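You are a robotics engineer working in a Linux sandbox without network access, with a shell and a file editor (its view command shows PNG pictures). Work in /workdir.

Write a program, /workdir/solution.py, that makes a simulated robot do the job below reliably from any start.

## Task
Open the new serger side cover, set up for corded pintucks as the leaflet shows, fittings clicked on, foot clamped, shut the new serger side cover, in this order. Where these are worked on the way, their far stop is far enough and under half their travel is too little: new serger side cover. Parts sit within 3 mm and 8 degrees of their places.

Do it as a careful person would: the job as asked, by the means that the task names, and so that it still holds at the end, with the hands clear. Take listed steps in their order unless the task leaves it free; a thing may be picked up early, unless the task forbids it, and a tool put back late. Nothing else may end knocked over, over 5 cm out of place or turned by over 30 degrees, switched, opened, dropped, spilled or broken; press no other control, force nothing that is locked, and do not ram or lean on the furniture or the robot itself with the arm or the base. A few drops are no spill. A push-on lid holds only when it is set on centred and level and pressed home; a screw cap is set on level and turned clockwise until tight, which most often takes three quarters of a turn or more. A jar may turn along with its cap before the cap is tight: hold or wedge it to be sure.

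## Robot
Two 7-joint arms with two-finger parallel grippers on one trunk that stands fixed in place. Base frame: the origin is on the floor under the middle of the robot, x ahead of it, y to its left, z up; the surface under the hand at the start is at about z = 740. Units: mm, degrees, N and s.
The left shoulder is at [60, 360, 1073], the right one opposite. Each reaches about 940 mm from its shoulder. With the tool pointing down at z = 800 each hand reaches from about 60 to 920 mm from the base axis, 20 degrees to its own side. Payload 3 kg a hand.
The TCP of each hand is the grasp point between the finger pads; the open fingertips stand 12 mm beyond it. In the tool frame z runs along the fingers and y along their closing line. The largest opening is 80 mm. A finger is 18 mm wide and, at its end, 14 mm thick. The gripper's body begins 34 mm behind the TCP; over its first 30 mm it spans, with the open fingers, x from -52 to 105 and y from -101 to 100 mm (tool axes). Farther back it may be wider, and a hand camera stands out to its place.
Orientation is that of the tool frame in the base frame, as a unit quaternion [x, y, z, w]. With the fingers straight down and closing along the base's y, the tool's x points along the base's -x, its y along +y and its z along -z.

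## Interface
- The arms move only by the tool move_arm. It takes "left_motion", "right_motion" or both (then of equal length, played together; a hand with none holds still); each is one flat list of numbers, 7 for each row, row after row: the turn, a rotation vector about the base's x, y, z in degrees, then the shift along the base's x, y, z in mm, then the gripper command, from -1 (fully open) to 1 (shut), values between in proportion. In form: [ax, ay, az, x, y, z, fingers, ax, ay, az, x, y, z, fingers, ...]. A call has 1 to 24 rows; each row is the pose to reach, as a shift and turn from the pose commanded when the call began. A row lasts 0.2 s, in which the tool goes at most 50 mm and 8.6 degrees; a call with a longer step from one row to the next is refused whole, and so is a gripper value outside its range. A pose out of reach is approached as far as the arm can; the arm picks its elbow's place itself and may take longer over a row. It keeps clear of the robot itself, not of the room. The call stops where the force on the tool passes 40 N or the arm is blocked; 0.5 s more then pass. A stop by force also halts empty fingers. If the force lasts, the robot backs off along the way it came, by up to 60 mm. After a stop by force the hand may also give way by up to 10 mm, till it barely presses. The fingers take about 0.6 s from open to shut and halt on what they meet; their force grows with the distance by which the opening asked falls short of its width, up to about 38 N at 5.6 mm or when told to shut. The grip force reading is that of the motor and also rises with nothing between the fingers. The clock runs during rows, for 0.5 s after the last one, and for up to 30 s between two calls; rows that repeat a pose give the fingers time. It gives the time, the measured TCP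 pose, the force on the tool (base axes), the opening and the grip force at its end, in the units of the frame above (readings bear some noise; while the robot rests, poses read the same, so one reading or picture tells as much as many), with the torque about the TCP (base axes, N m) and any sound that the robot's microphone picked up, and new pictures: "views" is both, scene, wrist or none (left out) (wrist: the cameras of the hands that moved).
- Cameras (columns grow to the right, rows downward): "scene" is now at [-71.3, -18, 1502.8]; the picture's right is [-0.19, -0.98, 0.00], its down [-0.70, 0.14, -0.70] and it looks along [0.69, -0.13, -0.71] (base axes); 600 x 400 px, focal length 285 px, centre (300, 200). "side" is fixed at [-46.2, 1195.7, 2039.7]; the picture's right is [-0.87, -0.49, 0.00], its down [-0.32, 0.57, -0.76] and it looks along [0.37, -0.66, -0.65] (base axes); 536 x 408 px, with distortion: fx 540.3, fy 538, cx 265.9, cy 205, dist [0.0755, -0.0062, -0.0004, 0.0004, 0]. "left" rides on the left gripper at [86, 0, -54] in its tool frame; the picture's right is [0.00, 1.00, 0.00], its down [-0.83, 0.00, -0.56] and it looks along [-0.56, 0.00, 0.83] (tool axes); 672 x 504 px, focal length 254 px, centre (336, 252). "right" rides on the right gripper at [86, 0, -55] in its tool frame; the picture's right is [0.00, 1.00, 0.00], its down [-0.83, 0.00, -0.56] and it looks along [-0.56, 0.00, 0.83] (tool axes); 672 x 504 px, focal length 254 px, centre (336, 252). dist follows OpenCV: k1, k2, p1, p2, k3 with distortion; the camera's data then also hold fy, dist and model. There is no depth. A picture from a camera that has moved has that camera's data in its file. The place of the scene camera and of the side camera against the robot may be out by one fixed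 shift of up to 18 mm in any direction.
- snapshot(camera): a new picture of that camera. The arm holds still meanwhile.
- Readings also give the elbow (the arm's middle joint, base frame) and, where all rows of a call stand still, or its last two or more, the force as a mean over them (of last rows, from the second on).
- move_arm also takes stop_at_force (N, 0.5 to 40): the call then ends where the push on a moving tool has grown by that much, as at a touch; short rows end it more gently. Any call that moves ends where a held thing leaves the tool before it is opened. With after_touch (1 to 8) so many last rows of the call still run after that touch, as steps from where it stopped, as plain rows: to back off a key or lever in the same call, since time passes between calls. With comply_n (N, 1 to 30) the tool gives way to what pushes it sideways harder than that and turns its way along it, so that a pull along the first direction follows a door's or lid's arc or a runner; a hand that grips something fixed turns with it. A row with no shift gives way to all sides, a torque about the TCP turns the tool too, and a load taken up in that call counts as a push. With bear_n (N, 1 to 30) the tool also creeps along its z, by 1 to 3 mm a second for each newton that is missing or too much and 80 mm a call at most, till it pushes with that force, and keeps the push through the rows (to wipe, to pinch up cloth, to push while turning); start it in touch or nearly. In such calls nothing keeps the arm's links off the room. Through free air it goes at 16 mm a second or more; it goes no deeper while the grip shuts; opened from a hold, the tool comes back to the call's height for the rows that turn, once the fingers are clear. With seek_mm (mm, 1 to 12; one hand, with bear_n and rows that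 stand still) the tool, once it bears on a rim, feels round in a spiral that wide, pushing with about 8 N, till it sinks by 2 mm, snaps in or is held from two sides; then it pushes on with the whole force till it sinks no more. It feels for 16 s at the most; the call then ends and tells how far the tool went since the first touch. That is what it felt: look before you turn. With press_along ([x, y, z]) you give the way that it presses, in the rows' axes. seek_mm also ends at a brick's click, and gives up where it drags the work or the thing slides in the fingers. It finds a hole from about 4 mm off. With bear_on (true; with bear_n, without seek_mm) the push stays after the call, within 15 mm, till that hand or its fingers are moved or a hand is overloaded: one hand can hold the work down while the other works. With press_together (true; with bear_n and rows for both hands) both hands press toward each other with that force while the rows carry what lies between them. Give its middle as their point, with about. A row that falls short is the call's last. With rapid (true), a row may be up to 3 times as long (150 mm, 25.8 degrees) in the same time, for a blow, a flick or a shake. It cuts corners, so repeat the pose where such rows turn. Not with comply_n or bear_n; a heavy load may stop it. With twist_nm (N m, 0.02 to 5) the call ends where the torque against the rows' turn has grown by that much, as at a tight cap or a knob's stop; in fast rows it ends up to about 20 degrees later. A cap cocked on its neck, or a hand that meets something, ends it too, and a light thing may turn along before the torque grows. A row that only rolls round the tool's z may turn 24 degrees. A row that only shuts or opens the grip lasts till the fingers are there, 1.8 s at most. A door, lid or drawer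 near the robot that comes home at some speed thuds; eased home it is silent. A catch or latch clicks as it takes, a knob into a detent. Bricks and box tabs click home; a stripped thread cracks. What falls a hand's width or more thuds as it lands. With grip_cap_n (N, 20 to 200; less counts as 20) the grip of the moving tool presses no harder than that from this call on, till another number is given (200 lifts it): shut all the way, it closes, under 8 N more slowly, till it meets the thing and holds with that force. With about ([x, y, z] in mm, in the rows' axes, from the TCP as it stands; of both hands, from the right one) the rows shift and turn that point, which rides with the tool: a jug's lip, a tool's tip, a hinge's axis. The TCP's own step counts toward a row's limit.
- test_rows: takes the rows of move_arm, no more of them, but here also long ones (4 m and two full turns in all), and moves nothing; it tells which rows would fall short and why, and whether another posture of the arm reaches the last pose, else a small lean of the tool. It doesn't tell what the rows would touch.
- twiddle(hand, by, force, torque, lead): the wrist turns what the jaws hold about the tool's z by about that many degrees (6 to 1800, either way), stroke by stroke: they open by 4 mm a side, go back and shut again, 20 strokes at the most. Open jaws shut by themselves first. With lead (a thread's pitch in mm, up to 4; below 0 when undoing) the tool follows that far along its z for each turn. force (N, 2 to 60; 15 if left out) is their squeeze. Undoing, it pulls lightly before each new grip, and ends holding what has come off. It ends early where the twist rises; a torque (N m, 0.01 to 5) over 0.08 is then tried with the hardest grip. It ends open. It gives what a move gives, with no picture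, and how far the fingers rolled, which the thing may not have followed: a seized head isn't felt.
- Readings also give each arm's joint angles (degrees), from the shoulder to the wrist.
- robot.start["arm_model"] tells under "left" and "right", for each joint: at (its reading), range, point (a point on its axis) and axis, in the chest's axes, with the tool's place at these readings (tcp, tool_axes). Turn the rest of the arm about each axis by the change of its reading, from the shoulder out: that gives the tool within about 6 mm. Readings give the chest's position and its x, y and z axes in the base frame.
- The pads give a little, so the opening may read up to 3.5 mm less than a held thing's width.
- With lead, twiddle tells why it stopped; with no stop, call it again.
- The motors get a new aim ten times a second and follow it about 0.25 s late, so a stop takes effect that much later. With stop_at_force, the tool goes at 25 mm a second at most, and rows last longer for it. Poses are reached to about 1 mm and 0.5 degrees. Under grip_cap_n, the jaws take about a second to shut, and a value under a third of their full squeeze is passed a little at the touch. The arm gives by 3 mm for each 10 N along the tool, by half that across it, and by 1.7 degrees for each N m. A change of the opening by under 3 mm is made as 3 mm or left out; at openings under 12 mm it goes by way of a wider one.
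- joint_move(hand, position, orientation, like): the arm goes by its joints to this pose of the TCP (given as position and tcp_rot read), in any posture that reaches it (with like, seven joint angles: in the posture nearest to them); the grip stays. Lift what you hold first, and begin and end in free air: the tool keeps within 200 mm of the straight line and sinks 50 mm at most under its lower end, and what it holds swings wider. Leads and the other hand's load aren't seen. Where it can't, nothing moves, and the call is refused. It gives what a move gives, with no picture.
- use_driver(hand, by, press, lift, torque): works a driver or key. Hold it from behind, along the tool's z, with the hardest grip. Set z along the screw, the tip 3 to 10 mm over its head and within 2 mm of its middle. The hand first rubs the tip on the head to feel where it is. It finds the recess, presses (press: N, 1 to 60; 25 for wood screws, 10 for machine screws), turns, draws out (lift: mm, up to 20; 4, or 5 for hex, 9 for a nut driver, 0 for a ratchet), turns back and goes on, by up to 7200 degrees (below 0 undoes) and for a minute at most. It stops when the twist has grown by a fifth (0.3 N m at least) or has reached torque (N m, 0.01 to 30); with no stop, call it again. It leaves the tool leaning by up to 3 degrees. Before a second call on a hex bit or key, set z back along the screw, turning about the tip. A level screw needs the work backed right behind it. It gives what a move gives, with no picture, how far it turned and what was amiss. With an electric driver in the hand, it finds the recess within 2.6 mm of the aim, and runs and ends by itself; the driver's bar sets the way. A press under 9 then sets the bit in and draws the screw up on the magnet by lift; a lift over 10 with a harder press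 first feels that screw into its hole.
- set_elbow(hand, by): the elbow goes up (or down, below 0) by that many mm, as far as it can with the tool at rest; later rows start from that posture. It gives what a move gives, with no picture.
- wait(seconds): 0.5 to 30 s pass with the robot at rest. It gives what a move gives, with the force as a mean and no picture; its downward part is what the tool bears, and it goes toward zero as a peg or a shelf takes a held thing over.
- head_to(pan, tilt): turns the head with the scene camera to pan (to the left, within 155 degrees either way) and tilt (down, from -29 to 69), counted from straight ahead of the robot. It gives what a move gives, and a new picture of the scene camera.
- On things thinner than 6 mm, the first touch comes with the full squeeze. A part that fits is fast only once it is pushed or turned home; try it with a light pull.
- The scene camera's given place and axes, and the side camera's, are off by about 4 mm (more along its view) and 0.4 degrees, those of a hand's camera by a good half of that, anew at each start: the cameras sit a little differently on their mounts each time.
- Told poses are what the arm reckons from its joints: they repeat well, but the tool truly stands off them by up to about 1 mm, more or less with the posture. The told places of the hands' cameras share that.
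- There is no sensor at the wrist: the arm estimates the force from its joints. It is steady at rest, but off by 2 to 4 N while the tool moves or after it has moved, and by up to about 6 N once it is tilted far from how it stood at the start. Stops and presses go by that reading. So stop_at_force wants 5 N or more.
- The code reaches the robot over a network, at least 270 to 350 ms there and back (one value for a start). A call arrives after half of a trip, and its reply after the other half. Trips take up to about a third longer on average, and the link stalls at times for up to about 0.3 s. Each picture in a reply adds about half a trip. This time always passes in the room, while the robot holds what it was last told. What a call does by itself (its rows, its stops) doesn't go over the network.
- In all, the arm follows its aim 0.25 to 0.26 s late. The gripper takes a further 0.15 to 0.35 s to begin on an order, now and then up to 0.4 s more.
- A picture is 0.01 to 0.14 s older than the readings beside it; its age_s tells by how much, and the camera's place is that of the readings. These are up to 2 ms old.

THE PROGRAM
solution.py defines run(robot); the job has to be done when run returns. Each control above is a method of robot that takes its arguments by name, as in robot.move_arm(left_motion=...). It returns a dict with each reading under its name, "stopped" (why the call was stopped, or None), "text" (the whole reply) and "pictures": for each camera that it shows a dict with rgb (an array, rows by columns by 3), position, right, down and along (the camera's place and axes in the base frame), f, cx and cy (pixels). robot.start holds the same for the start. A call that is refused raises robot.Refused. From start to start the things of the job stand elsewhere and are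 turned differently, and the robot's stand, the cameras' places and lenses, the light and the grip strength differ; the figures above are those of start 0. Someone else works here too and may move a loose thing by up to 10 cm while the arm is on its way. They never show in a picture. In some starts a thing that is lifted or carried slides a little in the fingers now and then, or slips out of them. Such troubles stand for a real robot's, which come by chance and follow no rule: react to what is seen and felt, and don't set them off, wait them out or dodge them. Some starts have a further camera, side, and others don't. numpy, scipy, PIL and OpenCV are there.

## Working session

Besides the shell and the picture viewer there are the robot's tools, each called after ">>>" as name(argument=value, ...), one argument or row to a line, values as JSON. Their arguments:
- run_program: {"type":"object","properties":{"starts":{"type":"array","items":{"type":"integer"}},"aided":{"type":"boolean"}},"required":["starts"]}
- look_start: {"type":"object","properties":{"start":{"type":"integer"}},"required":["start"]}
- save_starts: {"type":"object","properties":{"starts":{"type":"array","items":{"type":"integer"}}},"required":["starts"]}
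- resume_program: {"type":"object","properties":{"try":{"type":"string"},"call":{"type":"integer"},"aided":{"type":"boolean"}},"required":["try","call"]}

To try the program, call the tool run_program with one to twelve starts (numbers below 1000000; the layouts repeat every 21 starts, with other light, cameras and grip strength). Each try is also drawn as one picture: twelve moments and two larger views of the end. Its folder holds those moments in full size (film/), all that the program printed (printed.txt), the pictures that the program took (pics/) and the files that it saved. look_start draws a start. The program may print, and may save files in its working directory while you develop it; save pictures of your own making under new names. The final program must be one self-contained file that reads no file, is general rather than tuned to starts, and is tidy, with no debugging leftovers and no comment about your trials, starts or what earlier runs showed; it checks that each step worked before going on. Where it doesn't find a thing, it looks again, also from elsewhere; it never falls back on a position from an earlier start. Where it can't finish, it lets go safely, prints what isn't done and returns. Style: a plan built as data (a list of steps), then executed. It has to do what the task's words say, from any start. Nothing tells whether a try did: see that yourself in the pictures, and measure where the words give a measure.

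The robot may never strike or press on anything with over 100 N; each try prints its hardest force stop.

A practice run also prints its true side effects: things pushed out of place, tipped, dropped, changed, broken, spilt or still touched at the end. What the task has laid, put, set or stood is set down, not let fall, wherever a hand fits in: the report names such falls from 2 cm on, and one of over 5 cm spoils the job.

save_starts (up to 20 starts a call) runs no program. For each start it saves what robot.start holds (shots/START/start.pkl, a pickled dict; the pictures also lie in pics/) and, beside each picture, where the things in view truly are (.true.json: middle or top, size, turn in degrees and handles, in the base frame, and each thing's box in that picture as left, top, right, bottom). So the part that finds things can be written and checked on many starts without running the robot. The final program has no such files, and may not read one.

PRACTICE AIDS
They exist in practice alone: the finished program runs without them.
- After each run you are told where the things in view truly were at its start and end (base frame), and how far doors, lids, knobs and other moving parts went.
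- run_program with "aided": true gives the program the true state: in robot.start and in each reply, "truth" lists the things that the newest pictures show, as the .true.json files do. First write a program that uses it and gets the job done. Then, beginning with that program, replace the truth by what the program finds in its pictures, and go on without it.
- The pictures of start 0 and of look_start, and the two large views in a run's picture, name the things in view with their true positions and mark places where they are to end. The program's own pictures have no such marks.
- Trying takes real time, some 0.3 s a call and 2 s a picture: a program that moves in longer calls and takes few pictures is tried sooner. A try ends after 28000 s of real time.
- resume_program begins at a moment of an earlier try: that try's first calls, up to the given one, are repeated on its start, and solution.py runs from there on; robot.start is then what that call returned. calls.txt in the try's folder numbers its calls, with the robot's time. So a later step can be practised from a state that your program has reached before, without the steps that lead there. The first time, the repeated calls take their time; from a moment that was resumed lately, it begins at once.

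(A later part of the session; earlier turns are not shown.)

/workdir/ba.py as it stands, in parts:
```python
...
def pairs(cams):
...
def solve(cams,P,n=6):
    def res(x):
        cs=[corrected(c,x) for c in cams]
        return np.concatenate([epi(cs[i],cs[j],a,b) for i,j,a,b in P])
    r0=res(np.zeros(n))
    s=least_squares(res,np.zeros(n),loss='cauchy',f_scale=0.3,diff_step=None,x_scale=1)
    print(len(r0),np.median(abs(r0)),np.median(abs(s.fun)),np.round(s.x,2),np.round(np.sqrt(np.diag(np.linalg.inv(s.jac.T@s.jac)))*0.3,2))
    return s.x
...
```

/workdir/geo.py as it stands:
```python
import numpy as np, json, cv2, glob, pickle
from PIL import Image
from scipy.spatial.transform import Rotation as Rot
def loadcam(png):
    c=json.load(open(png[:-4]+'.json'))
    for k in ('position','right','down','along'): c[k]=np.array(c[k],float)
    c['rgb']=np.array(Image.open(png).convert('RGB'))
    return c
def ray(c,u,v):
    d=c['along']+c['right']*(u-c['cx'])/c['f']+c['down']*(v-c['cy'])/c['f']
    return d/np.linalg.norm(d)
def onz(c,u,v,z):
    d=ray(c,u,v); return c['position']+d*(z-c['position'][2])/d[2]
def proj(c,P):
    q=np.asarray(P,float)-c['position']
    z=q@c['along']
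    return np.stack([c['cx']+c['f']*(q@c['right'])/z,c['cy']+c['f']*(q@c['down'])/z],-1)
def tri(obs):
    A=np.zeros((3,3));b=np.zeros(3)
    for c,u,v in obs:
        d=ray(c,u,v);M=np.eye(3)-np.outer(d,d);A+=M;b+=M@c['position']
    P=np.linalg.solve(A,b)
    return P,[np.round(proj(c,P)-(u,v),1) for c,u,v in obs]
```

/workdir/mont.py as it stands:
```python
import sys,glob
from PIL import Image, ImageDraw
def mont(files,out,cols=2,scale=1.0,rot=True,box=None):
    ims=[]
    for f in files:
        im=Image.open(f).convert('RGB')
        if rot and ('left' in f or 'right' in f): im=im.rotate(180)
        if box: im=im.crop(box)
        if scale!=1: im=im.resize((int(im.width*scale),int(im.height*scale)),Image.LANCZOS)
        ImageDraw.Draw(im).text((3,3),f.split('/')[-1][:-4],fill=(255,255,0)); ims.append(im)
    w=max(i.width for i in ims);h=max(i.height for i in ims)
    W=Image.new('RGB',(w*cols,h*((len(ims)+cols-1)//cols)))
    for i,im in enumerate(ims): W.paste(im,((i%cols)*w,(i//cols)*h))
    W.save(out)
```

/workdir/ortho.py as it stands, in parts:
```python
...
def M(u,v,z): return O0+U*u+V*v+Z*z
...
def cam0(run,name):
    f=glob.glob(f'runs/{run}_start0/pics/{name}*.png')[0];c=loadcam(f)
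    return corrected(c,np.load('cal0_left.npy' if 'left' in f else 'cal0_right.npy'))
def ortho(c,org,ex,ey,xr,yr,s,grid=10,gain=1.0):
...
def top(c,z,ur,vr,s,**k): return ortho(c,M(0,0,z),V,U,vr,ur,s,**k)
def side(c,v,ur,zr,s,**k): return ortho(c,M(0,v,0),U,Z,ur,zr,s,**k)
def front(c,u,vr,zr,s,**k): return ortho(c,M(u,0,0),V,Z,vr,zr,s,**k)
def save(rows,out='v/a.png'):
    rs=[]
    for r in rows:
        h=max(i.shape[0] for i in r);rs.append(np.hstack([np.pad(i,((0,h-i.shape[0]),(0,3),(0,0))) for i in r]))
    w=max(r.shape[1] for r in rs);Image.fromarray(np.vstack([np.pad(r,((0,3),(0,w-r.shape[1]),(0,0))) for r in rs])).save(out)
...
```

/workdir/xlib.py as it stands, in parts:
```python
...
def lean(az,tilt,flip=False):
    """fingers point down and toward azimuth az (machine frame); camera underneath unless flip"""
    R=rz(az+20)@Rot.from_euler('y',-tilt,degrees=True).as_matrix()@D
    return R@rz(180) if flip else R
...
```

>>> run_program(
  starts=[0],
  aided=true,
)

```text
start 0: the program ran to its end; ended at 93 s after 36 calls; force stops 0; side effects: none; picture: runs/006_start0/film.png
truly, at the start (base frame, mm): new serger side cover middle [479.0, 31.0, 809.0], turned to -0.0 degrees (shut 0.0, open 55.0); corded tuck foot middle [593.0, 250.0, 764.0], turned -81.0 degrees; cone holder middle [605.0, -250.0, 762.0], turned -110.0 degrees; serger cone middle [760.0, -444.0, 796.0], turned -95.0 degrees; cone holder middle [587.0, -406.0, 762.0], turned -95.0 degrees; serger cone middle [675.0, -543.0, 796.0], turned -88.0 degrees; cone holder middle [547.0, -521.0, 762.0], turned -95.0 degrees; serger cone middle [663.0, -399.0, 796.0], turned -106.0 degrees; cord reel middle [394.0, -301.0, 758.0], turned -106.0 degrees; pintuck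 guide middle [605.0, 200.0, 763.0], turned -81.0 degrees; reel cap middle [512.0, -310.0, 746.0], turned -103.0 degrees; thread bar middle [830.0, -279.0, 840.0], turned -177.0 degrees; new serger stitch length dial middle [622.0, -233.0, 962.0], turned to 90.0 degrees (shut 0.0, open 180.0); new serger hem selector middle [571.0, -182.0, 964.0], slid to -0.0 (shut 0.0, open 14.0); new serger presser foot lever middle [491.0, 98.0, 912.0], turned to 0.0 degrees (shut 0.0, open 50.0); new serger speed slider middle [526.0, -50.0, 959.0], slid to 0.0 (shut 0.0, open 20.0)
truly, at the end (base frame, mm): new serger side cover middle [472.0, 49.0, 814.0], turned to 20.6 degrees (shut 0.0, open 55.0); corded tuck foot middle [593.0, 250.0, 764.0], turned -81.0 degrees; cone holder middle [605.0, -250.0, 762.0], turned -110.0 degrees; serger cone middle [760.0, -444.0, 796.0], turned -95.0 degrees; cone holder middle [587.0, -406.0, 762.0], turned -95.0 degrees; serger cone middle [675.0, -543.0, 796.0], turned -88.0 degrees; cone holder middle [547.0, -521.0, 762.0], turned -95.0 degrees; serger cone middle [663.0, -399.0, 796.0], turned -106.0 degrees; cord reel middle [394.0, -301.0, 758.0], turned -106.0 degrees; pintuck guide middle [605.0, 200.0, 763.0], turned -81.0 degrees; reel cap middle [512.0, -310.0, 746.0], turned -103.0 degrees; thread bar middle [830.0, -279.0, 840.0], turned -177.0 degrees; new serger presser foot lever middle [491.0, 98.0, 912.0], turned to 0.0 degrees (shut 0.0, open 50.0); new serger feed dog middle [514.0, -6.0, 850.0], slid to 0.0 (shut 0.0, open 5.0); new serger needle bar middle [515.0, -6.0, 891.0], slid to -0.0 (shut 0.0, open 14.0); new serger presser bar middle [550.0, 7.0, 898.0], slid to 0.0 (shut 0.0, open 7.0)
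truly, parts that move: new serger side cover turns from 0 (shut) to 55 (open) degrees: -0 at the start, -0 to 20.6 on the way, 20.6 at the end; new serger stitch length dial turns from 0 (shut) to 180 (open) degrees: 90 at the start, 90 to 90 on the way, 90 at the end; new serger hem selector slides from 0 (shut) to 14 (open) mm: -0 at the start, -0 to -0 on the way, -0 at the end; new serger presser foot lever turns from 0 (shut) to 50 (open) degrees: 0 at the start, 0 to 0 on the way, 0 at the end; new serger speed slider slides from 0 (shut) to 20 (open) mm: 0 at the start, 0 to 0 on the way, 0 at the end; new serger differential feed lever turns from -15 (shut) to 38 (open) degrees: -0 at the start, -0 to -0 on the way, -0 at the end; new serger threading door turns from 0 (shut) to 85 (open) degrees: -0 at the start, -0 to -0 on the way, -0 at the end; new serger handwheel turns from 0 (shut) to 360 (open) degrees: 0 at the start, 0 to 0 on the way, 0 at the end
56.9, 110.0, 70.6, 14.4]
left_elbow: [184.1, 358.9, 1375.0]
right_position: [500.9, -399.0, 1249.4]
right_tcp_rot: [-0.001, 1.0, -0.001, -0.001]
right_contact_force: [-0.3, -0.3, 0.1]
right_moment: [-0.03, -0.05, -0.01]
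right_finger_gap: 80.2
right_grip_force: 0.0
right_joint angles: [21.1, -22.2, -20.8, 113.8, -7.8, 87.2, 2.0]
right_elbow: [26.0, -404.9, 1395.1]
chest position: [0.2, 0.1, 1073.1]
chest axes: [[1.0, 0.0, -0.0001], [0.0, 1.0, 0.0], [0.0001, 0.0, 1.0]]
head pan, tilt: [-11.0, 45.4]
 t 72.3 [-30.3  40.8 849.4] F [ 0.8 -0.2  2.6] gap 60.0 0.1 snd None None
 t 74.7 [-30.2  15.5 842.8] F [ 1.6 -0.   1.6] gap 60.0 0.1 snd None None
 t 77.5 [-30.1  15.4 843. ] F [ 0.8 -1.   1.3] gap 39.5 38.1 snd None None
off by [ 1.4 -3.8 -0.1] [0.6, 25.5, 16.9, 143.1, 123.1, 65.5, 6.3]
4 t 79.3 [-30.   16.2 842.9] F [ 2.8 -9.9  1.6] gap 39.5 37.8 snd None None
[('new serger side cover', [-49.6, -22.4, 809.0], 0.5, None)]
8 t 81.2 [-30.1  24.3 841.9] F [ 1.6 -6.8  0.7] gap 39.9 38.0 snd None None
[('new serger side cover', [-50.2, -17.9, 811.0], 5.7, None)]
12 t 82.9 [-30.2  29.9 840.9] F [ 2.  -5.4  1.4] gap 39.9 38.3 snd None None
[('new serger side cover', [-50.1, -14.8, 812.0], 9.4, None)]
18 t 85.2 [-30.1  38.1 838.8] F [ 1.8 -4.3  3.4] gap 39.9 37.7 snd None None
[('new serger side cover', [-50.2, -9.4, 813.0], 14.8, None)]
24 t 87.5 [-30.1  46.7 835.7] F [-0.2 -3.3  6.7] gap 39.9 38.1 snd None None
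[('new serger side cover', [-50.4, -4.0, 814.0], 20.6, None)]
time: 87.5
left_position: [473.7, 103.6, 835.7]
left_tcp_rot: [0.632, -0.444, 0.522, 0.363]
left_contact_force: [0.9, -3.2, 6.7]
left_moment: [-0.15, -0.29, 0.11]
left_finger_gap: 39.9
left_grip_force: 38.1
left_joint angles: [-1.8, 25.5, 14.9, 145.7, 119.9, 68.6, 4.9]
left_elbow: [269.0, 345.0, 1323.9]
right_position: [500.8, -399.1, 1249.5]
right_tcp_rot: [-0.001, 1.0, -0.001, -0.001]
right_contact_force: [-0.9, 0.3, 0.4]
right_moment: [0.09, -0.18, -0.08]
right_finger_gap: 80.2
right_grip_force: 0.0
right_joint angles: [21.1, -22.2, -20.8, 113.8, -7.8, 87.2, 2.0]
right_elbow: [26.0, -404.9, 1395.1]
left joints allow a turn about the tool's z of: [220.0, -120.0]
chest position: [-0.0, 0.0, 1073.1]
chest axes: [[1.0, 0.0, 0.0001], [0.0, 1.0, 0.0001], [-0.0001, -0.0001, 1.0]]
head pan, tilt: [-11.0, 45.4]
 t 90.7 [-30.2  46.9 835.6] F [ 0.9 -0.7  2.1] gap 59.7 0.0 snd None None
[('new serger side cover', [-50.4, -4.0, 814.0], 20.6, None)]
[('new serger side cover', [-50.4, -4.0, 814.0], 20.6, None)]
```

```bash
cd /workdir; head -22 runs/006_start0/printed.txt | tail -7 | cut -c1-400; ls runs/006_start0/pics/*.png | xargs -n1 basename | tr '\n' ' '; cat > /tmp/a.py <<'E'
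import sys; sys.path.insert(0,'/workdir')
from ortho import *
from mont import mont
fs=sorted(glob.glob('runs/006_start0/pics/*_right.png'))[:18]
for ff in (fs[:7],fs,fs+[f for r in ['004','005'] for f in sorted(glob.glob(f'runs/{r}_start0/pics/*_right.png'))[1:]]):
    cams=[loadcam(f) for f in ff];P=pairs(cams)
    P=[(i,j,a[:60],b[:60]) for i,j,a,b in P]
    print(len(P));np.save(f'cal0_right.npy',solve(cams,P))
mont(fs[7:10]+fs[10:11]+fs[12:14],'v/a.png',3,box=(0,40,672,504))
E
python3 /tmp/a.py
```

```text
(-60, -230, 1250) [ 636. -163. 1217.] [27.7, 0.4, -7.8, 100.1, -4.2, 66.6, 18.4]
right hand would fall short: row 1, 2 (row 1: the arm is stretched; short by 45.0 mm and 0.0 degrees; no clear posture reaches the last pose from here)
(-22, 200, 880) [462. 161. 917.] [105.4, -55.9, -86.6, 157.1, 61.9, -9.7, -129.3]
(30, 200, 880) [493. 175. 917.] [105.4, -36.8, -93.3, 150.0, 54.1, 18.1, -125.8]
time: 68.3
left_position: [449.0, 171.7, 900.3]
left_tcp_rot: [0.638, -0.444, 0.515, 0.36]
000_left.png 000_right.png 000_scene.png 000_side.png 002_right.png 003_right.png 005_right.png 006_right.png 008_right.png 009_right.png 011_right.png 012_right.png 014_right.png 015_right.png 016_right.png 018_right.png 019_right.png 020_right.png 022_right.png 023_right.png 028_left.png 030_left.png 037_left.png 037_scene.png 038_left.png 038_scene.png 039_left.png 039_scene.png 040_left.png 040_scene.png 041_left.png 041_scene.png 042_left.png 042_scene.png 043_left.png 043_scene.png 044_left.png 044_scene.png 045_left.png 045_scene.png 046_left.png 046_scene.png 20
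709 0.49405681675554286 0.22745116166097207 [-1.01  1.93 -1.58  0.05 -0.13  0.37] [0.27 0.3  0.93 0.14 0.14 0.44]
56
1578 0.3794458151949085 0.23495474254296297 [-1.34  2.26 -0.    0.23  0.01  0.24] [0.14 0.19 0.22 0.07 0.06 0.06]
184
4380 0.3432738540420947 0.22770052292900306 [-1.3   1.79  0.33  0.03 -0.04  0.3 ] [0.08 0.12 0.09 0.04 0.04 0.03]
```

View /workdir/v/a.png

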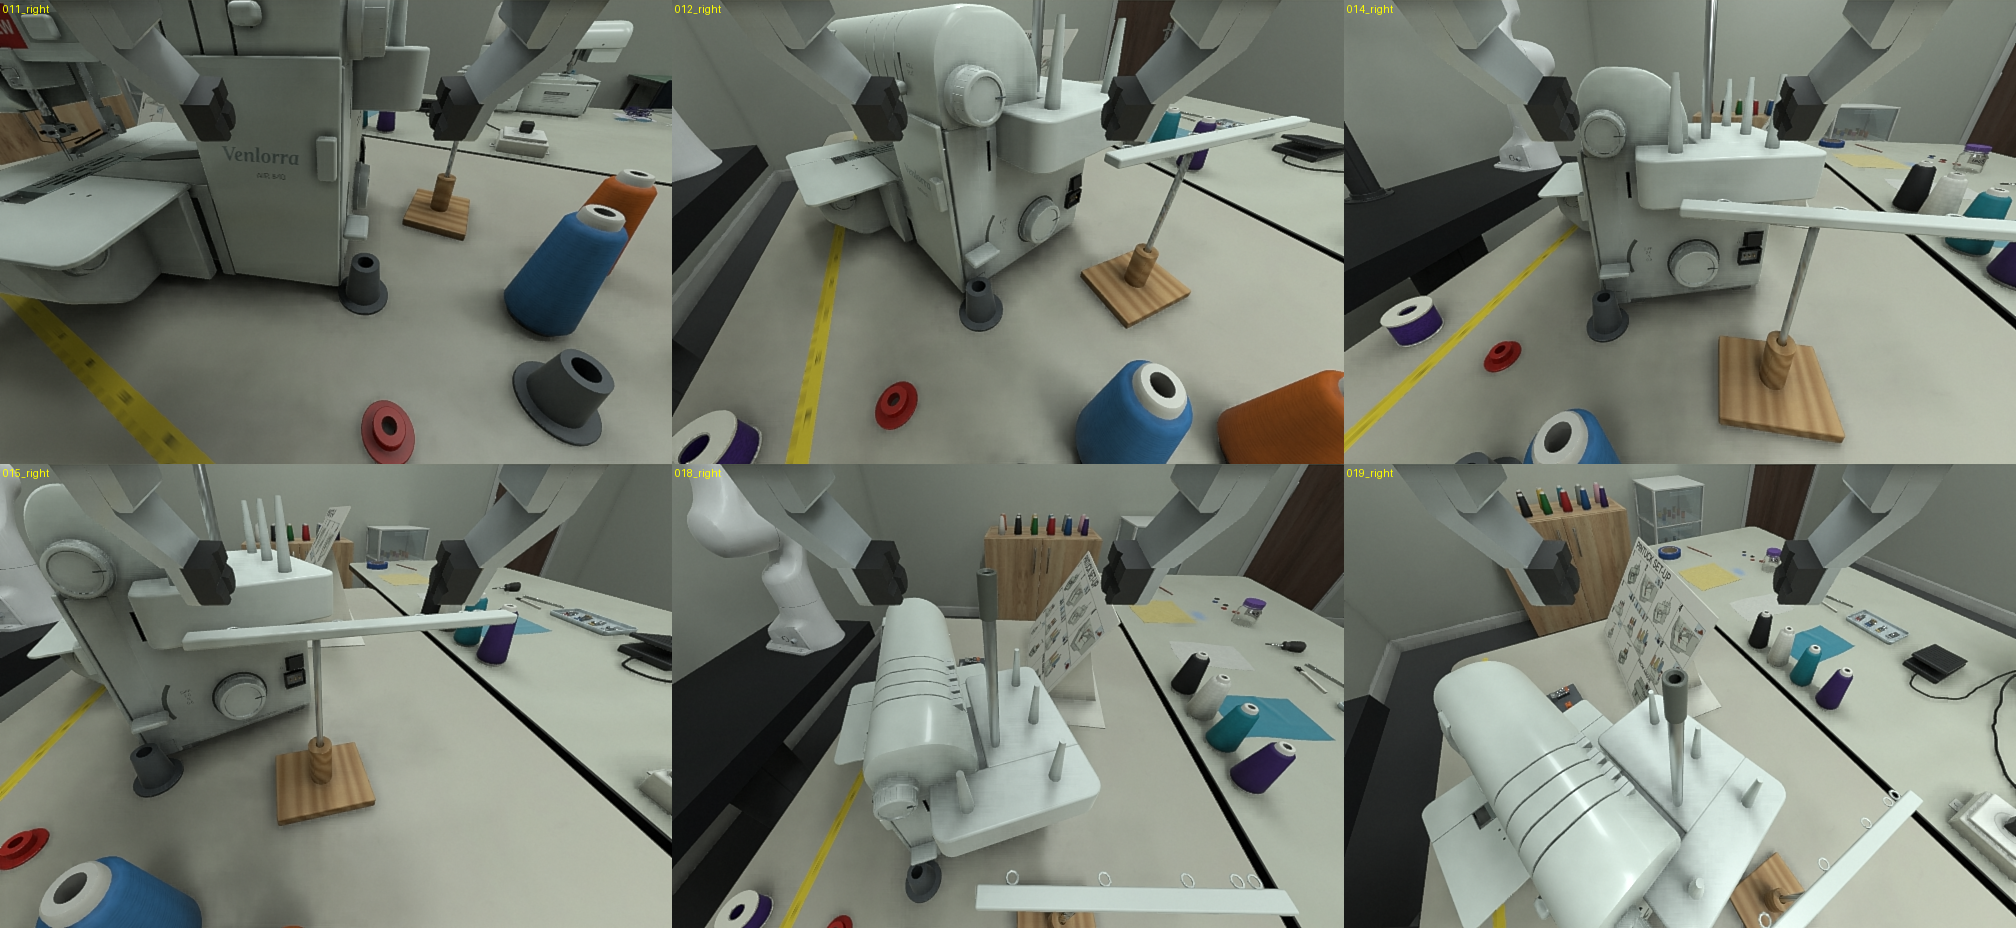

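```bash
cd /workdir; cat > /tmp/a.py <<'E'
import sys; sys.path.insert(0,'/workdir')
from ortho import *
c={n:cam0('006',n) for n in('011','012','014','015','016','018','019','020','022','023')}
def vplane(cam,P,r,zr,s,**k):
    d=np.array(P,float)-cam['position'];d[2]=0;d/=np.linalg.norm(d)
    return ortho(cam,[P[0],P[1],0],np.cross(d,Z),Z,(-r,r),zr,s,**k)
save([[front(c['011'],-20,(-170,-380),(1000,730),2.4,gain=1.3),side(c['014'],-310,(-60,210),(1020,730),2.4,gain=1.3),side(c['015'],-434,(30,320),(950,730),2.4,gain=1.3)],
[vplane(c['011'],[605,-250],30,(800,730),5,gain=1.5),vplane(cam0('004','031'),[587,-406],30,(800,730),5,gain=1.5),vplane(cam0('004','031'),[663,-399],35,(865,730),3.3,gain=1.5),vplane(cam0('004','031'),[512,-310],25,(770,725),6,gain=1.5,grid=5),vplane(c['014'],[394,-301],30,(800,730),5,gain=1.5),vplane(c['018'],M(98,-279,0),20,(1160,1090),6,gain=1.5,grid=5)]])
E
python3 /tmp/a.py
```

```text
Traceback (most recent call last):
  File "/tmp/a.py", line 8, in <module>
    [vplane(c['011'],[605,-250],30,(800,730),5,gain=1.5),vplane(cam0('004','031'),[587,-406],30,(800,730),5,gain=1.5),vplane(cam0('004','031'),[663,-399],35,(865,730),3.3,gain=1.5),vplane(cam0('004','031'),[512,-310],25,(770,725),6,gain=1.5,grid=5),vplane(c['014'],[394,-301],30,(800,730),5,gain=1.5),vplane(c['018'],M(98,-279,0),20,(1160,1090),6,gain=1.5,grid=5)]])
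     ~~~~~~^^^^^^^^^^^^^^^^^^^^^^^^^^^^^^^^^^^^^^^^^^^^^
  File "/tmp/a.py", line 5, in vplane
    d=np.array(P,float)-cam['position'];d[2]=0;d/=np.linalg.norm(d)
      ~~~~~~~~~~~~~~~~~^~~~~~~~~~~~~~~~
ValueError: operands could not be broadcast together with shapes (2,) (3,) 
```

View /workdir/v/a.png

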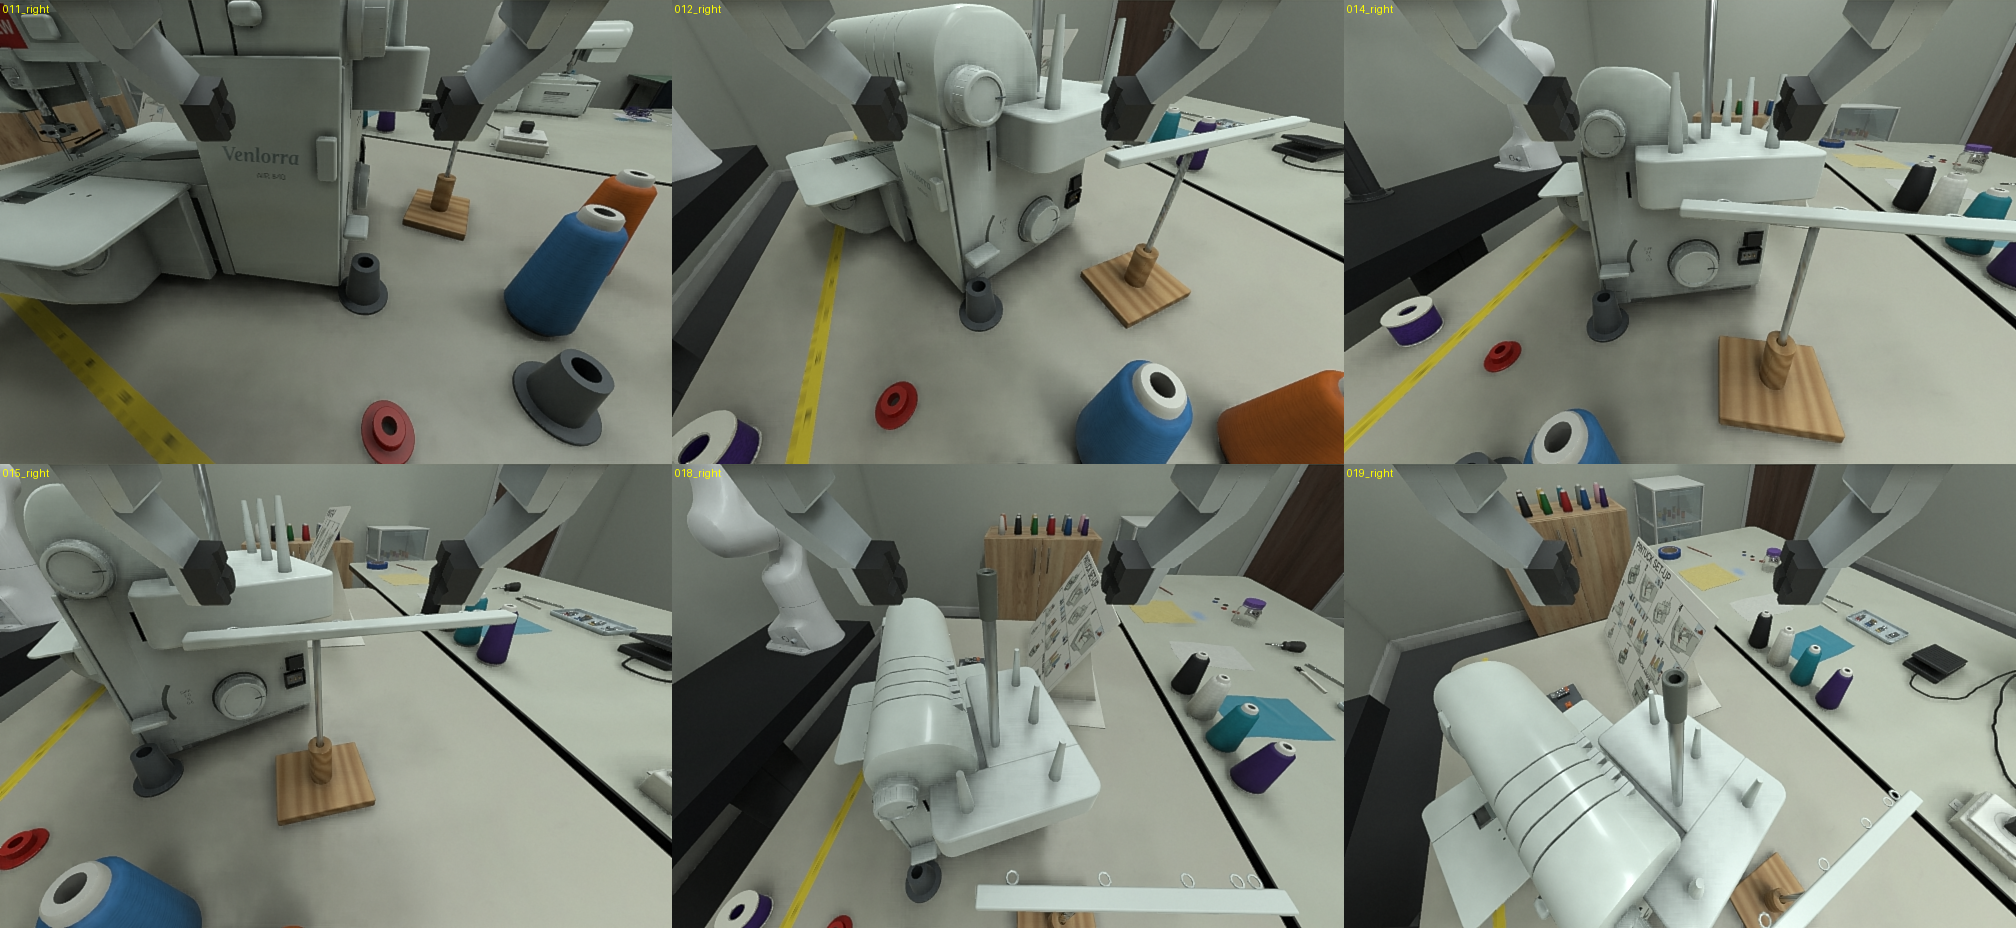

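```bash
cd /workdir; cat >> ortho.py <<'E'
def vplane(cam,P,r,zr,s,**k):
    d=np.array([P[0],P[1],0.])-cam['position'];d[2]=0;d/=np.linalg.norm(d)
    return ortho(cam,[P[0],P[1],0],np.cross(d,Z),Z,(-r,r),zr,s,**k)
E
sed -i '4,6d' /tmp/a.py; python3 /tmp/a.py && echo ok
```

```text
ok
```

View /workdir/v/a.png

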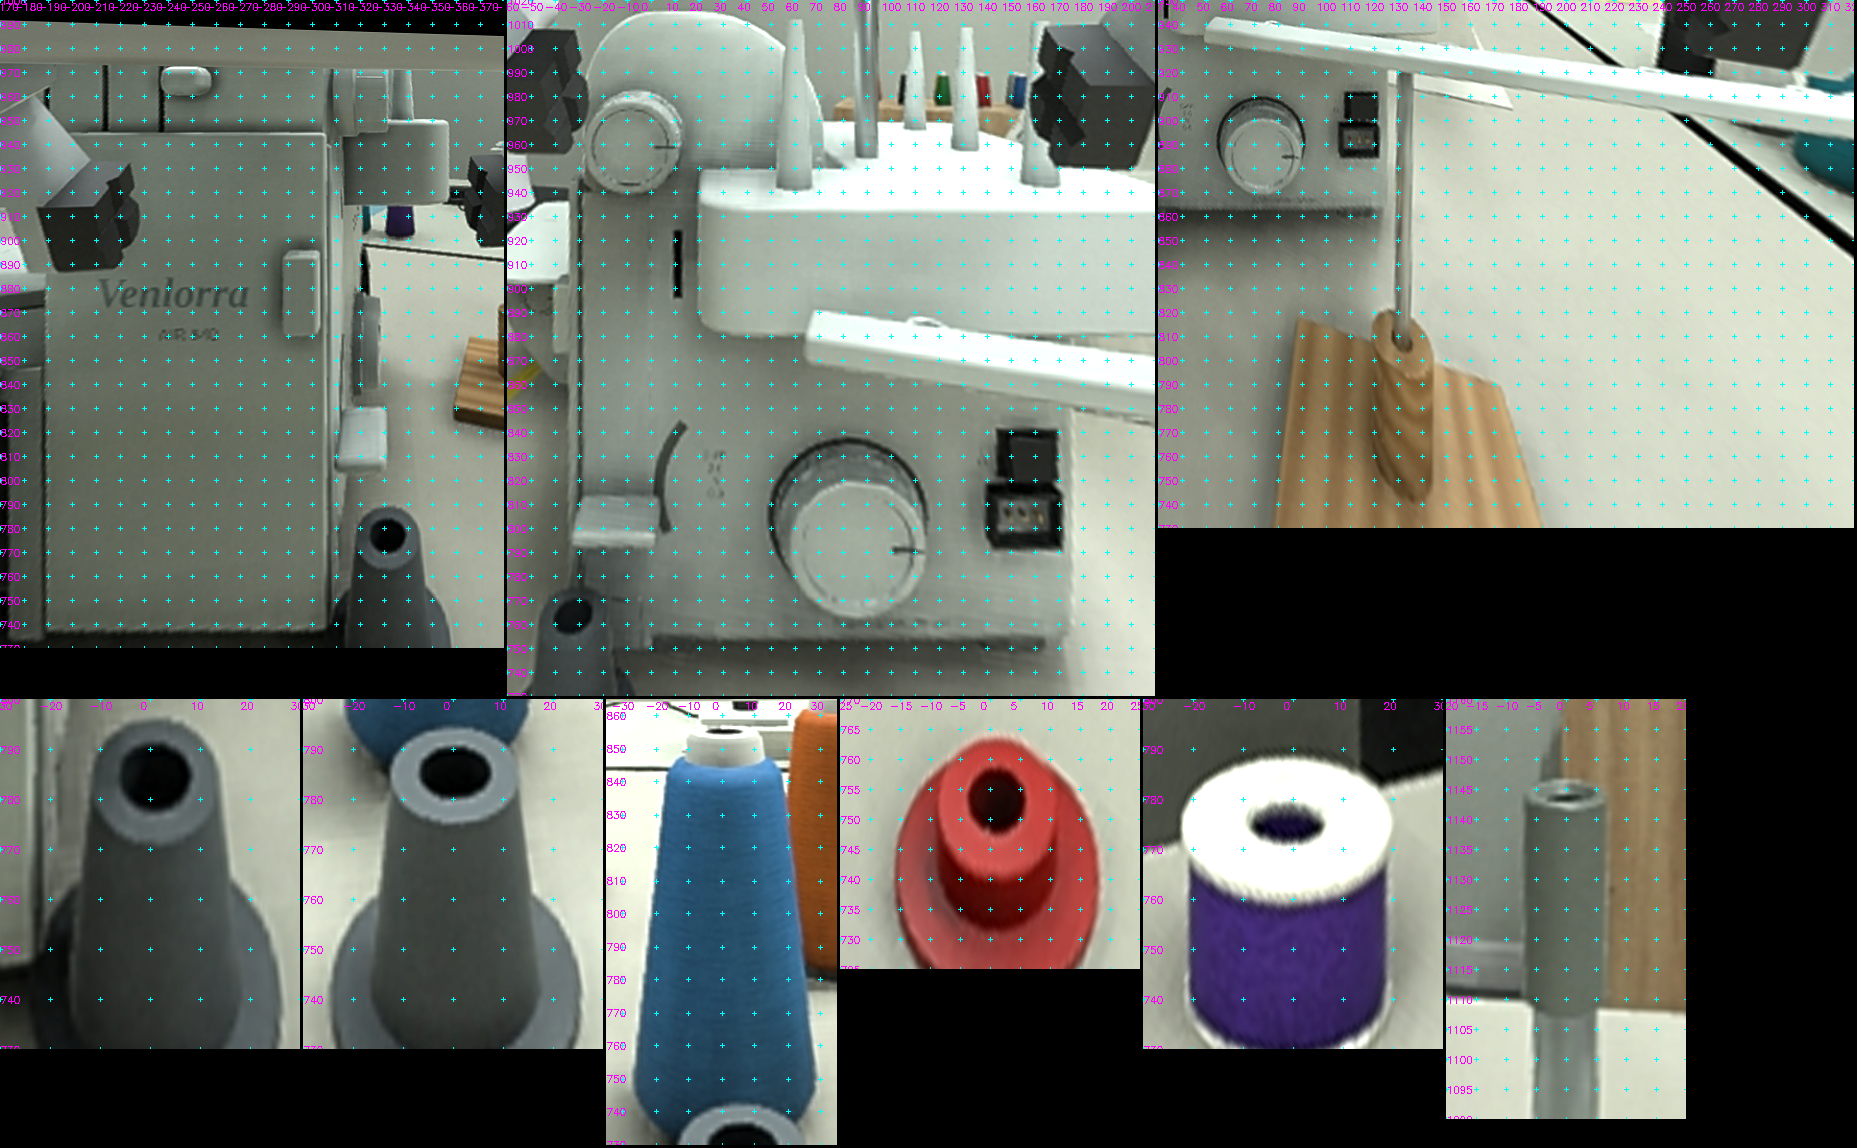

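```bash
cd /workdir
mkdir -p src; cat > src/a_math.py <<'E'
"""Sets a serger up for corded pintucks with two arms.

Lengths are in mm, angles in degrees, forces in N. Places on the serger are given in its own
frame (u to its back, v to its left, z up from the floor), whose origin is on the side cover's hinge.
"""
import math

import cv2
import numpy as np
from scipy.optimize import least_squares
from scipy.spatial.transform import Rotation

X, Y, Z = np.eye(3)
TABLE = 740.0


class Trouble(Exception):
    """A step did not do what it should."""


# ---------------------------------------------------------------- geometry

def vec(*values):
    return np.array(values, float)


def unit(v):
    v = np.asarray(v, float)
    return v / np.linalg.norm(v, axis=-1, keepdims=True)


def turn(axis, degrees):
    """The rotation matrix about a unit axis."""
    a = math.radians(degrees)
    k = np.array([[0, -axis[2], axis[1]], [axis[2], 0, -axis[0]], [-axis[1], axis[0], 0]])
    return np.eye(3) + math.sin(a) * k + (1 - math.cos(a)) * k @ k


def rotation_vector(matrix):
    """Axis times angle, in degrees."""
    return np.degrees(cv2.Rodrigues(np.ascontiguousarray(matrix))[0].ravel())


def from_vector(degrees):
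    return cv2.Rodrigues(np.radians(np.asarray(degrees, float)))[0]


def heading(v):
    return math.degrees(math.atan2(v[1], v[0]))


def wrapped(degrees):
    return (degrees + 180.0) % 360.0 - 180.0


class Pose:
    """A place and an orientation; also the frame that they span."""

    def __init__(self, p, R=np.eye(3)):
        self.p, self.R = np.array(p, float), np.array(R, float)

    def __matmul__(self, other):
        return Pose(self.at(other.p), self.R @ other.R)

    def at(self, points):
        return np.asarray(points, float) @ self.R.T + self.p

    def local(self, points):
        return (np.asarray(points, float) - self.p) @ self.R

    def inverse(self):
        return Pose(-self.p @ self.R, self.R.T)

    def shifted(self, by):
        return Pose(self.p + by, self.R)

    def backed(self, by):
        return self.shifted(-by * self.R[:, 2])

    @property
    def yaw(self):
        return heading(self.R[:, 0])


def level(x, y, z, yaw=0.0):
    return Pose((x, y, z), turn(Z, yaw))


def pointing(azimuth, tilt, camera_on_top=False):
    """Tool axes with a level closing line, the fingers tilted from straight down toward azimuth."""
    R = turn(Z, azimuth) @ turn(Y, 180.0 - tilt)
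    return R @ turn(Z, 180.0) if camera_on_top else R


def between(a, b, step=45.0, swing=8.0):
    """Poses along the straight way from a to b, without a."""
    w = rotation_vector(b.R @ a.R.T)
    n = max(1, math.ceil(np.linalg.norm(b.p - a.p) / step), math.ceil(np.linalg.norm(w) / swing))
    return [Pose(a.p + (b.p - a.p) * k / n, from_vector(w * k / n) @ a.R) for k in range(1, n + 1)]


def along(start, way, step=45.0, swing=8.0):
    poses = [start]
    for goal in way:
        poses += between(poses[-1], goal, step, swing)
    return poses[1:]

E
cat > src/b_body.py <<'E'

# ---------------------------------------------------------------- the robot's body

def ball_box(low, high, radius, spacing):
    """Balls (x, y, z, radius) that line a box from inside."""
    axes = [np.linspace(a + radius, b - radius, math.ceil((b - a - 2 * radius) / spacing) + 1)
            for a, b in zip(low, high)]
    grid = np.stack(np.meshgrid(*axes, indexing="ij"), -1).reshape(-1, 3)
    outer = ((grid == grid.min(0)) | (grid == grid.max(0))).any(1)
    return np.c_[grid[outer], np.full(outer.sum(), radius)]


def ball_line(a, b, radius, count):
    return np.c_[np.linspace(a, b, count), np.broadcast_to(radius, count)]


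PALM = np.vstack([
    ball_box((-20, -102, -102), (20, 101, -34), 9, 13),
    ball_line((0, 0, -70), (0, 0, -100), (24, 30, 33), 3),
    ball_box((-53, -17, -82), (-28, 17, -43), 5, 9),
    ball_line((28, 0, -95), (84, 0, -70), 7, 7),
    ball_box((74, -14, -83), (111, 14, -47), 8, 11),
    ball_line((0, 0, -148), (0, 0, -240), 46, 5),
    [(34 * math.cos(a), 34 * math.sin(a), -118, 11) for a in np.arange(16) * math.pi / 8],
    ball_line((0, 45, -128), (0, 70, -128), 24, 2),
    ball_line((0, -45, -114), (0, -92, -114), 10, 4)])
FINGER = np.vstack([
    ball_box((-9, 0, -6), (9, 14, 12), 2.5, 6.5),
    ball_line((-5, 14, -10), (-5, 21, -28), 5.5, 3),
    ball_line((5, 14, -10), (5, 21, -28), 5.5, 3)])
HAND_CAMERA = Pose((86, 0, -54), np.array([[0, 1, 0], [-0.827, 0, -0.5622], [-0.5622, 0, 0.827]]).T)


def finger_balls(gap):
    one = FINGER + (0, gap / 2, 0, 0)
    return np.vstack([one, one * (1, -1, 1, 1)])


def carried(balls, pose):
    return np.c_[pose.at(balls[:, :3]), balls[:, 3]]


class Chain:
    """Kinematics of one arm."""

    def __init__(self, model, chest):
        self.zero = np.array(model["at"], float)
        self.low, self.high = np.array(model["range"], float).T
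        self.points = chest.at(model["point"])
        self.axes = unit(np.array(model["axis"], float) @ chest.R.T)
        axes = Rotation.from_matrix(np.array(model["tool_axes"], float).T).as_matrix()
        self.tool = chest @ Pose(model["tcp"], axes)

    def forward(self, joints):
        """The tool's pose, and a point on each joint's axis with that axis."""
        R, t = np.eye(3), np.zeros(3)
        points, axes = np.empty((7, 3)), np.empty((7, 3))
        for i in range(7):
            points[i], axes[i] = R @ self.points[i] + t, R @ self.axes[i]
            R = R @ turn(self.axes[i], joints[i] - self.zero[i])
            t = points[i] - R @ self.points[i]
        return Pose(t, R) @ self.tool, points, axes

    def solve(self, pose, joints, rounds=12, margin=3.0):
        """The joint angles nearest to the given ones that reach the pose, or None."""
        q = np.array(joints, float)
        low, high = np.minimum(self.low + margin, q), np.maximum(self.high - margin, q)
        for _ in range(rounds):
            tool, points, axes = self.forward(q)
            error = np.r_[(pose.p - tool.p) / 400, np.radians(rotation_vector(pose.R @ tool.R.T))]
            if np.abs(error).max() < 0.002:
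                return q
            jacobian = np.vstack([np.cross(axes, tool.p - points).T / 400, axes.T])
            for _ in range(2):
                step = np.degrees(jacobian.T @ np.linalg.solve(jacobian @ jacobian.T + 4e-4 * np.eye(6), error))
                stuck = ((q <= low) & (step < 0)) | ((q >= high) & (step > 0))
                if not stuck.any():
                    break
                jacobian[:, stuck] = 0
            q = np.clip(q + step * min(1.0, 25 / max(np.abs(step).max(), 1e-9)), low, high)
        return None

    def follow(self, poses, joints):
        """The joint angles along a row of poses, or None if one is out of reach."""
        postures = []
        for pose in poses:
            joints = self.solve(pose, joints)
            if joints is None:
                return None
            postures.append(joints)
        return postures

    def balls(self, joints):
        """Balls that hold the elbow, the forearm and the wrist."""
        _, points, axes = self.forward(joints)
        elbow, wrist, side = points[3], points[5], axes[5]
        back = unit(elbow - wrist - 82.5 * unit(np.cross(axes[3], axes[4]) * np.sign(
            np.cross(axes[3], axes[4]) @ (elbow - wrist))))
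        return np.vstack([
            ball_line(wrist - 5 * side, wrist + 78 * side, 54, 3),
            ball_line(wrist + 80 * side + 50 * back, wrist + 40 * side + 200 * back, 48, 4),
            ball_line(wrist + 230 * back, elbow, 66, 4)])

E
cat > /tmp/a.py <<'E'
import sys; sys.path.insert(0,'/workdir')
exec(open('src/a_math.py').read()+open('src/b_body.py').read())
import pickle
from PIL import Image
from geo import proj
out=[]
for s in (0,):
    d=pickle.load(open(f'shots/{s}/start.pkl','rb'))
    chest=Pose(d['chest position'],np.array(d['chest axes']).T)
    for cam,box,k in (('scene',(0,0,600,130),2.4),('side',(220,0,536,200),4)):
        c=d['pictures'][cam];im=cv2.resize(c['rgb'],None,fx=k,fy=k,interpolation=cv2.INTER_CUBIC)
        for side in('left','right'):
            ch=Chain(d['arm_model'][side],chest);q=d[side+'_joint angles'];T=ch.forward(q)[0]
            print(T.p,d[side+'_position'])
            B=np.vstack([ch.balls(q),carried(PALM[PALM[:,3]>9.5],T)])
            for b in B:
                uv=(proj(c,b[:3])+.5)*k;z=(b[:3]-c['position'])@c['along'];cv2.circle(im,tuple(int(x) for x in uv),int(b[3]*c['f']/z*k),(255,0,0),1)
        out.append(im[int(box[1]*k):int(box[3]*k),int(box[0]*k):int(box[2]*k)])
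from ortho import save
save([[o] for o in out])
E
python3 /tmp/a.py
```

```text
[ 542.06295149  182.77717964 1225.05013975] [541.8, 183.6, 1224.9]
[ 549.07850747 -338.35964465 1184.5566904 ] [549.1, -337.6, 1184.0]
[ 542.06295149  182.77717964 1225.05013975] [541.8, 183.6, 1224.9]
[ 549.07850747 -338.35964465 1184.5566904 ] [549.1, -337.6, 1184.0]
```

View /workdir/v/a.png

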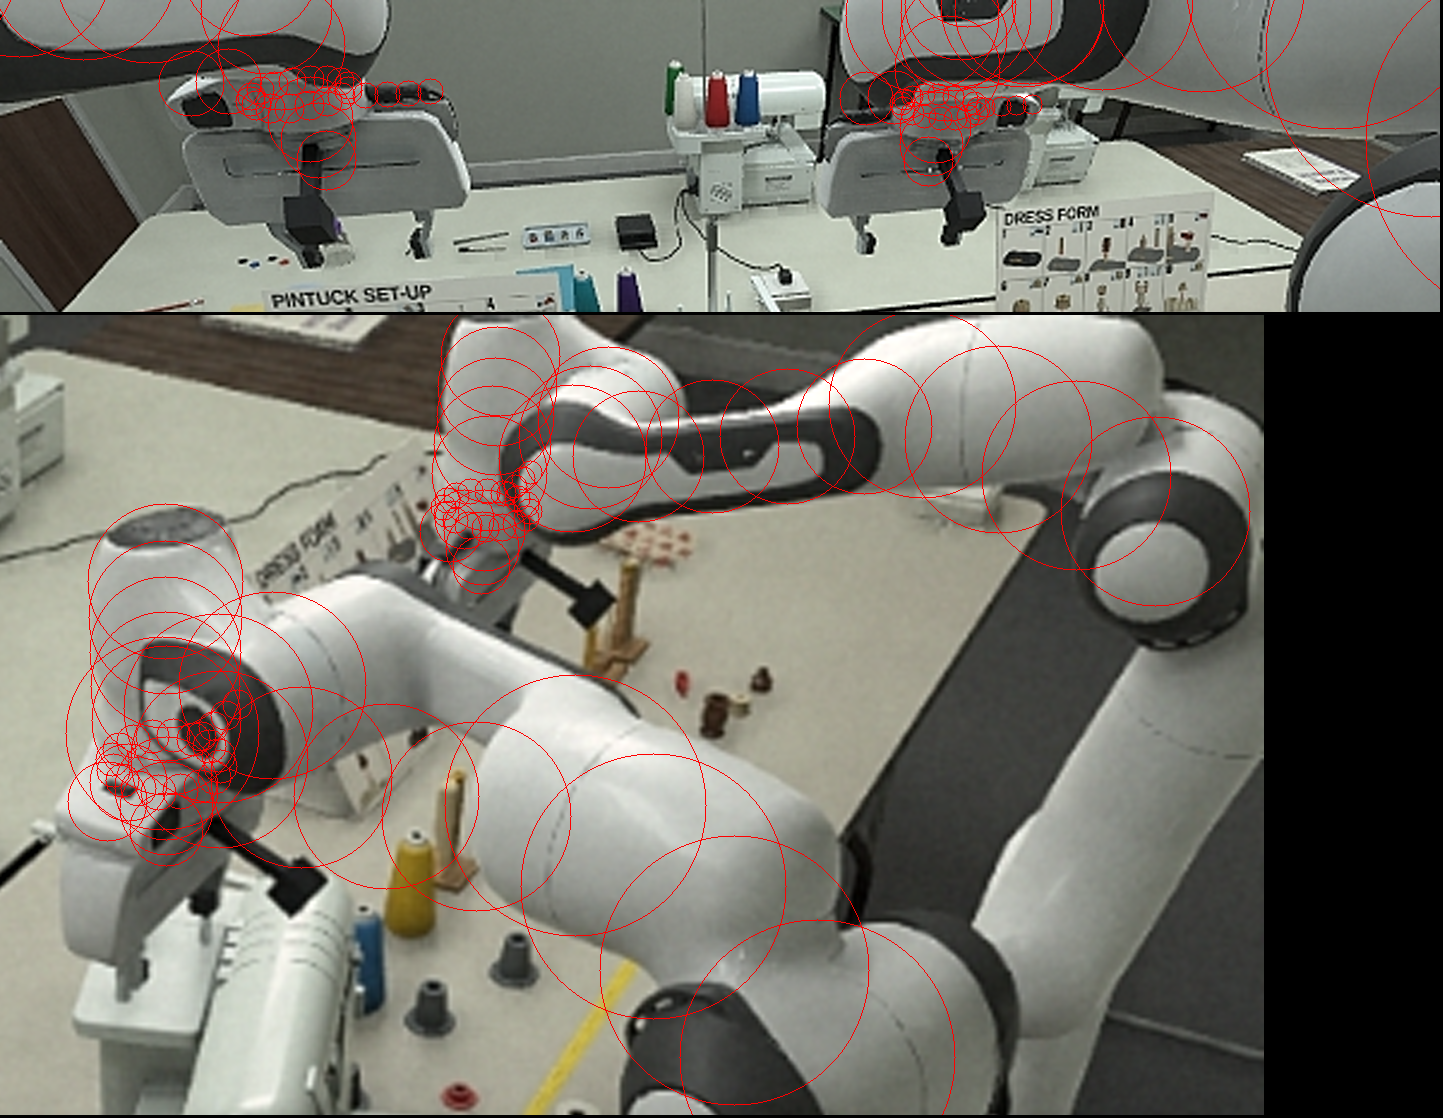

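```bash
cd /workdir; python3 - <<'E'
s=open('src/b_body.py').read()
a=s.index('    def balls(self, joints):')
s=s[:a]+'''    def balls(self, joints):
        """Balls that hold the elbow, the forearm and the wrist. The forearm is cranked inward."""
        _, points, axes = self.forward(joints)
        elbow, wrist, inward = points[3], points[5], axes[5] * self.handed
        back = axes[4] * np.sign(axes[4] @ (elbow - wrist))
        return np.vstack([
            ball_line(wrist, wrist + 78 * inward, 54, 3),
            ball_line(wrist + 80 * inward + 50 * back, wrist + 50 * inward + 190 * back, 48, 4),
            ball_line(wrist + 230 * back, wrist + 330 * back, 62, 3),
            ball_line(elbow - 50 * axes[3], elbow + 50 * axes[3], 66, 2)])

'''
s=s.replace('''        self.tool = chest @ Pose(model["tcp"], axes)
''','''        self.tool = chest @ Pose(model["tcp"], axes)
        self.handed = -np.sign(model["point"][0][1])
''')
open('src/b_body.py','w').write(s)
E
cat > /tmp/a.py <<'E'
import sys; sys.path.insert(0,'/workdir')
from ortho import *
a=side(cam0('006','028'),-70,(50,-70),(935,845),6,gain=1.8)
b=side(cam0('006','030'),-70,(50,-70),(935,845),6,gain=1.8)
c=top(cam0('004','010'),854,(-20,-140),(20,-215),3.3,gain=1.3)
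d=front(cam0('004','008'),-34,(60,-150),(1000,880),3.3,gain=1.5)
save([[a,b],[c,d]])
E
python3 /tmp/a.py && echo ok
```

```text
ok
```

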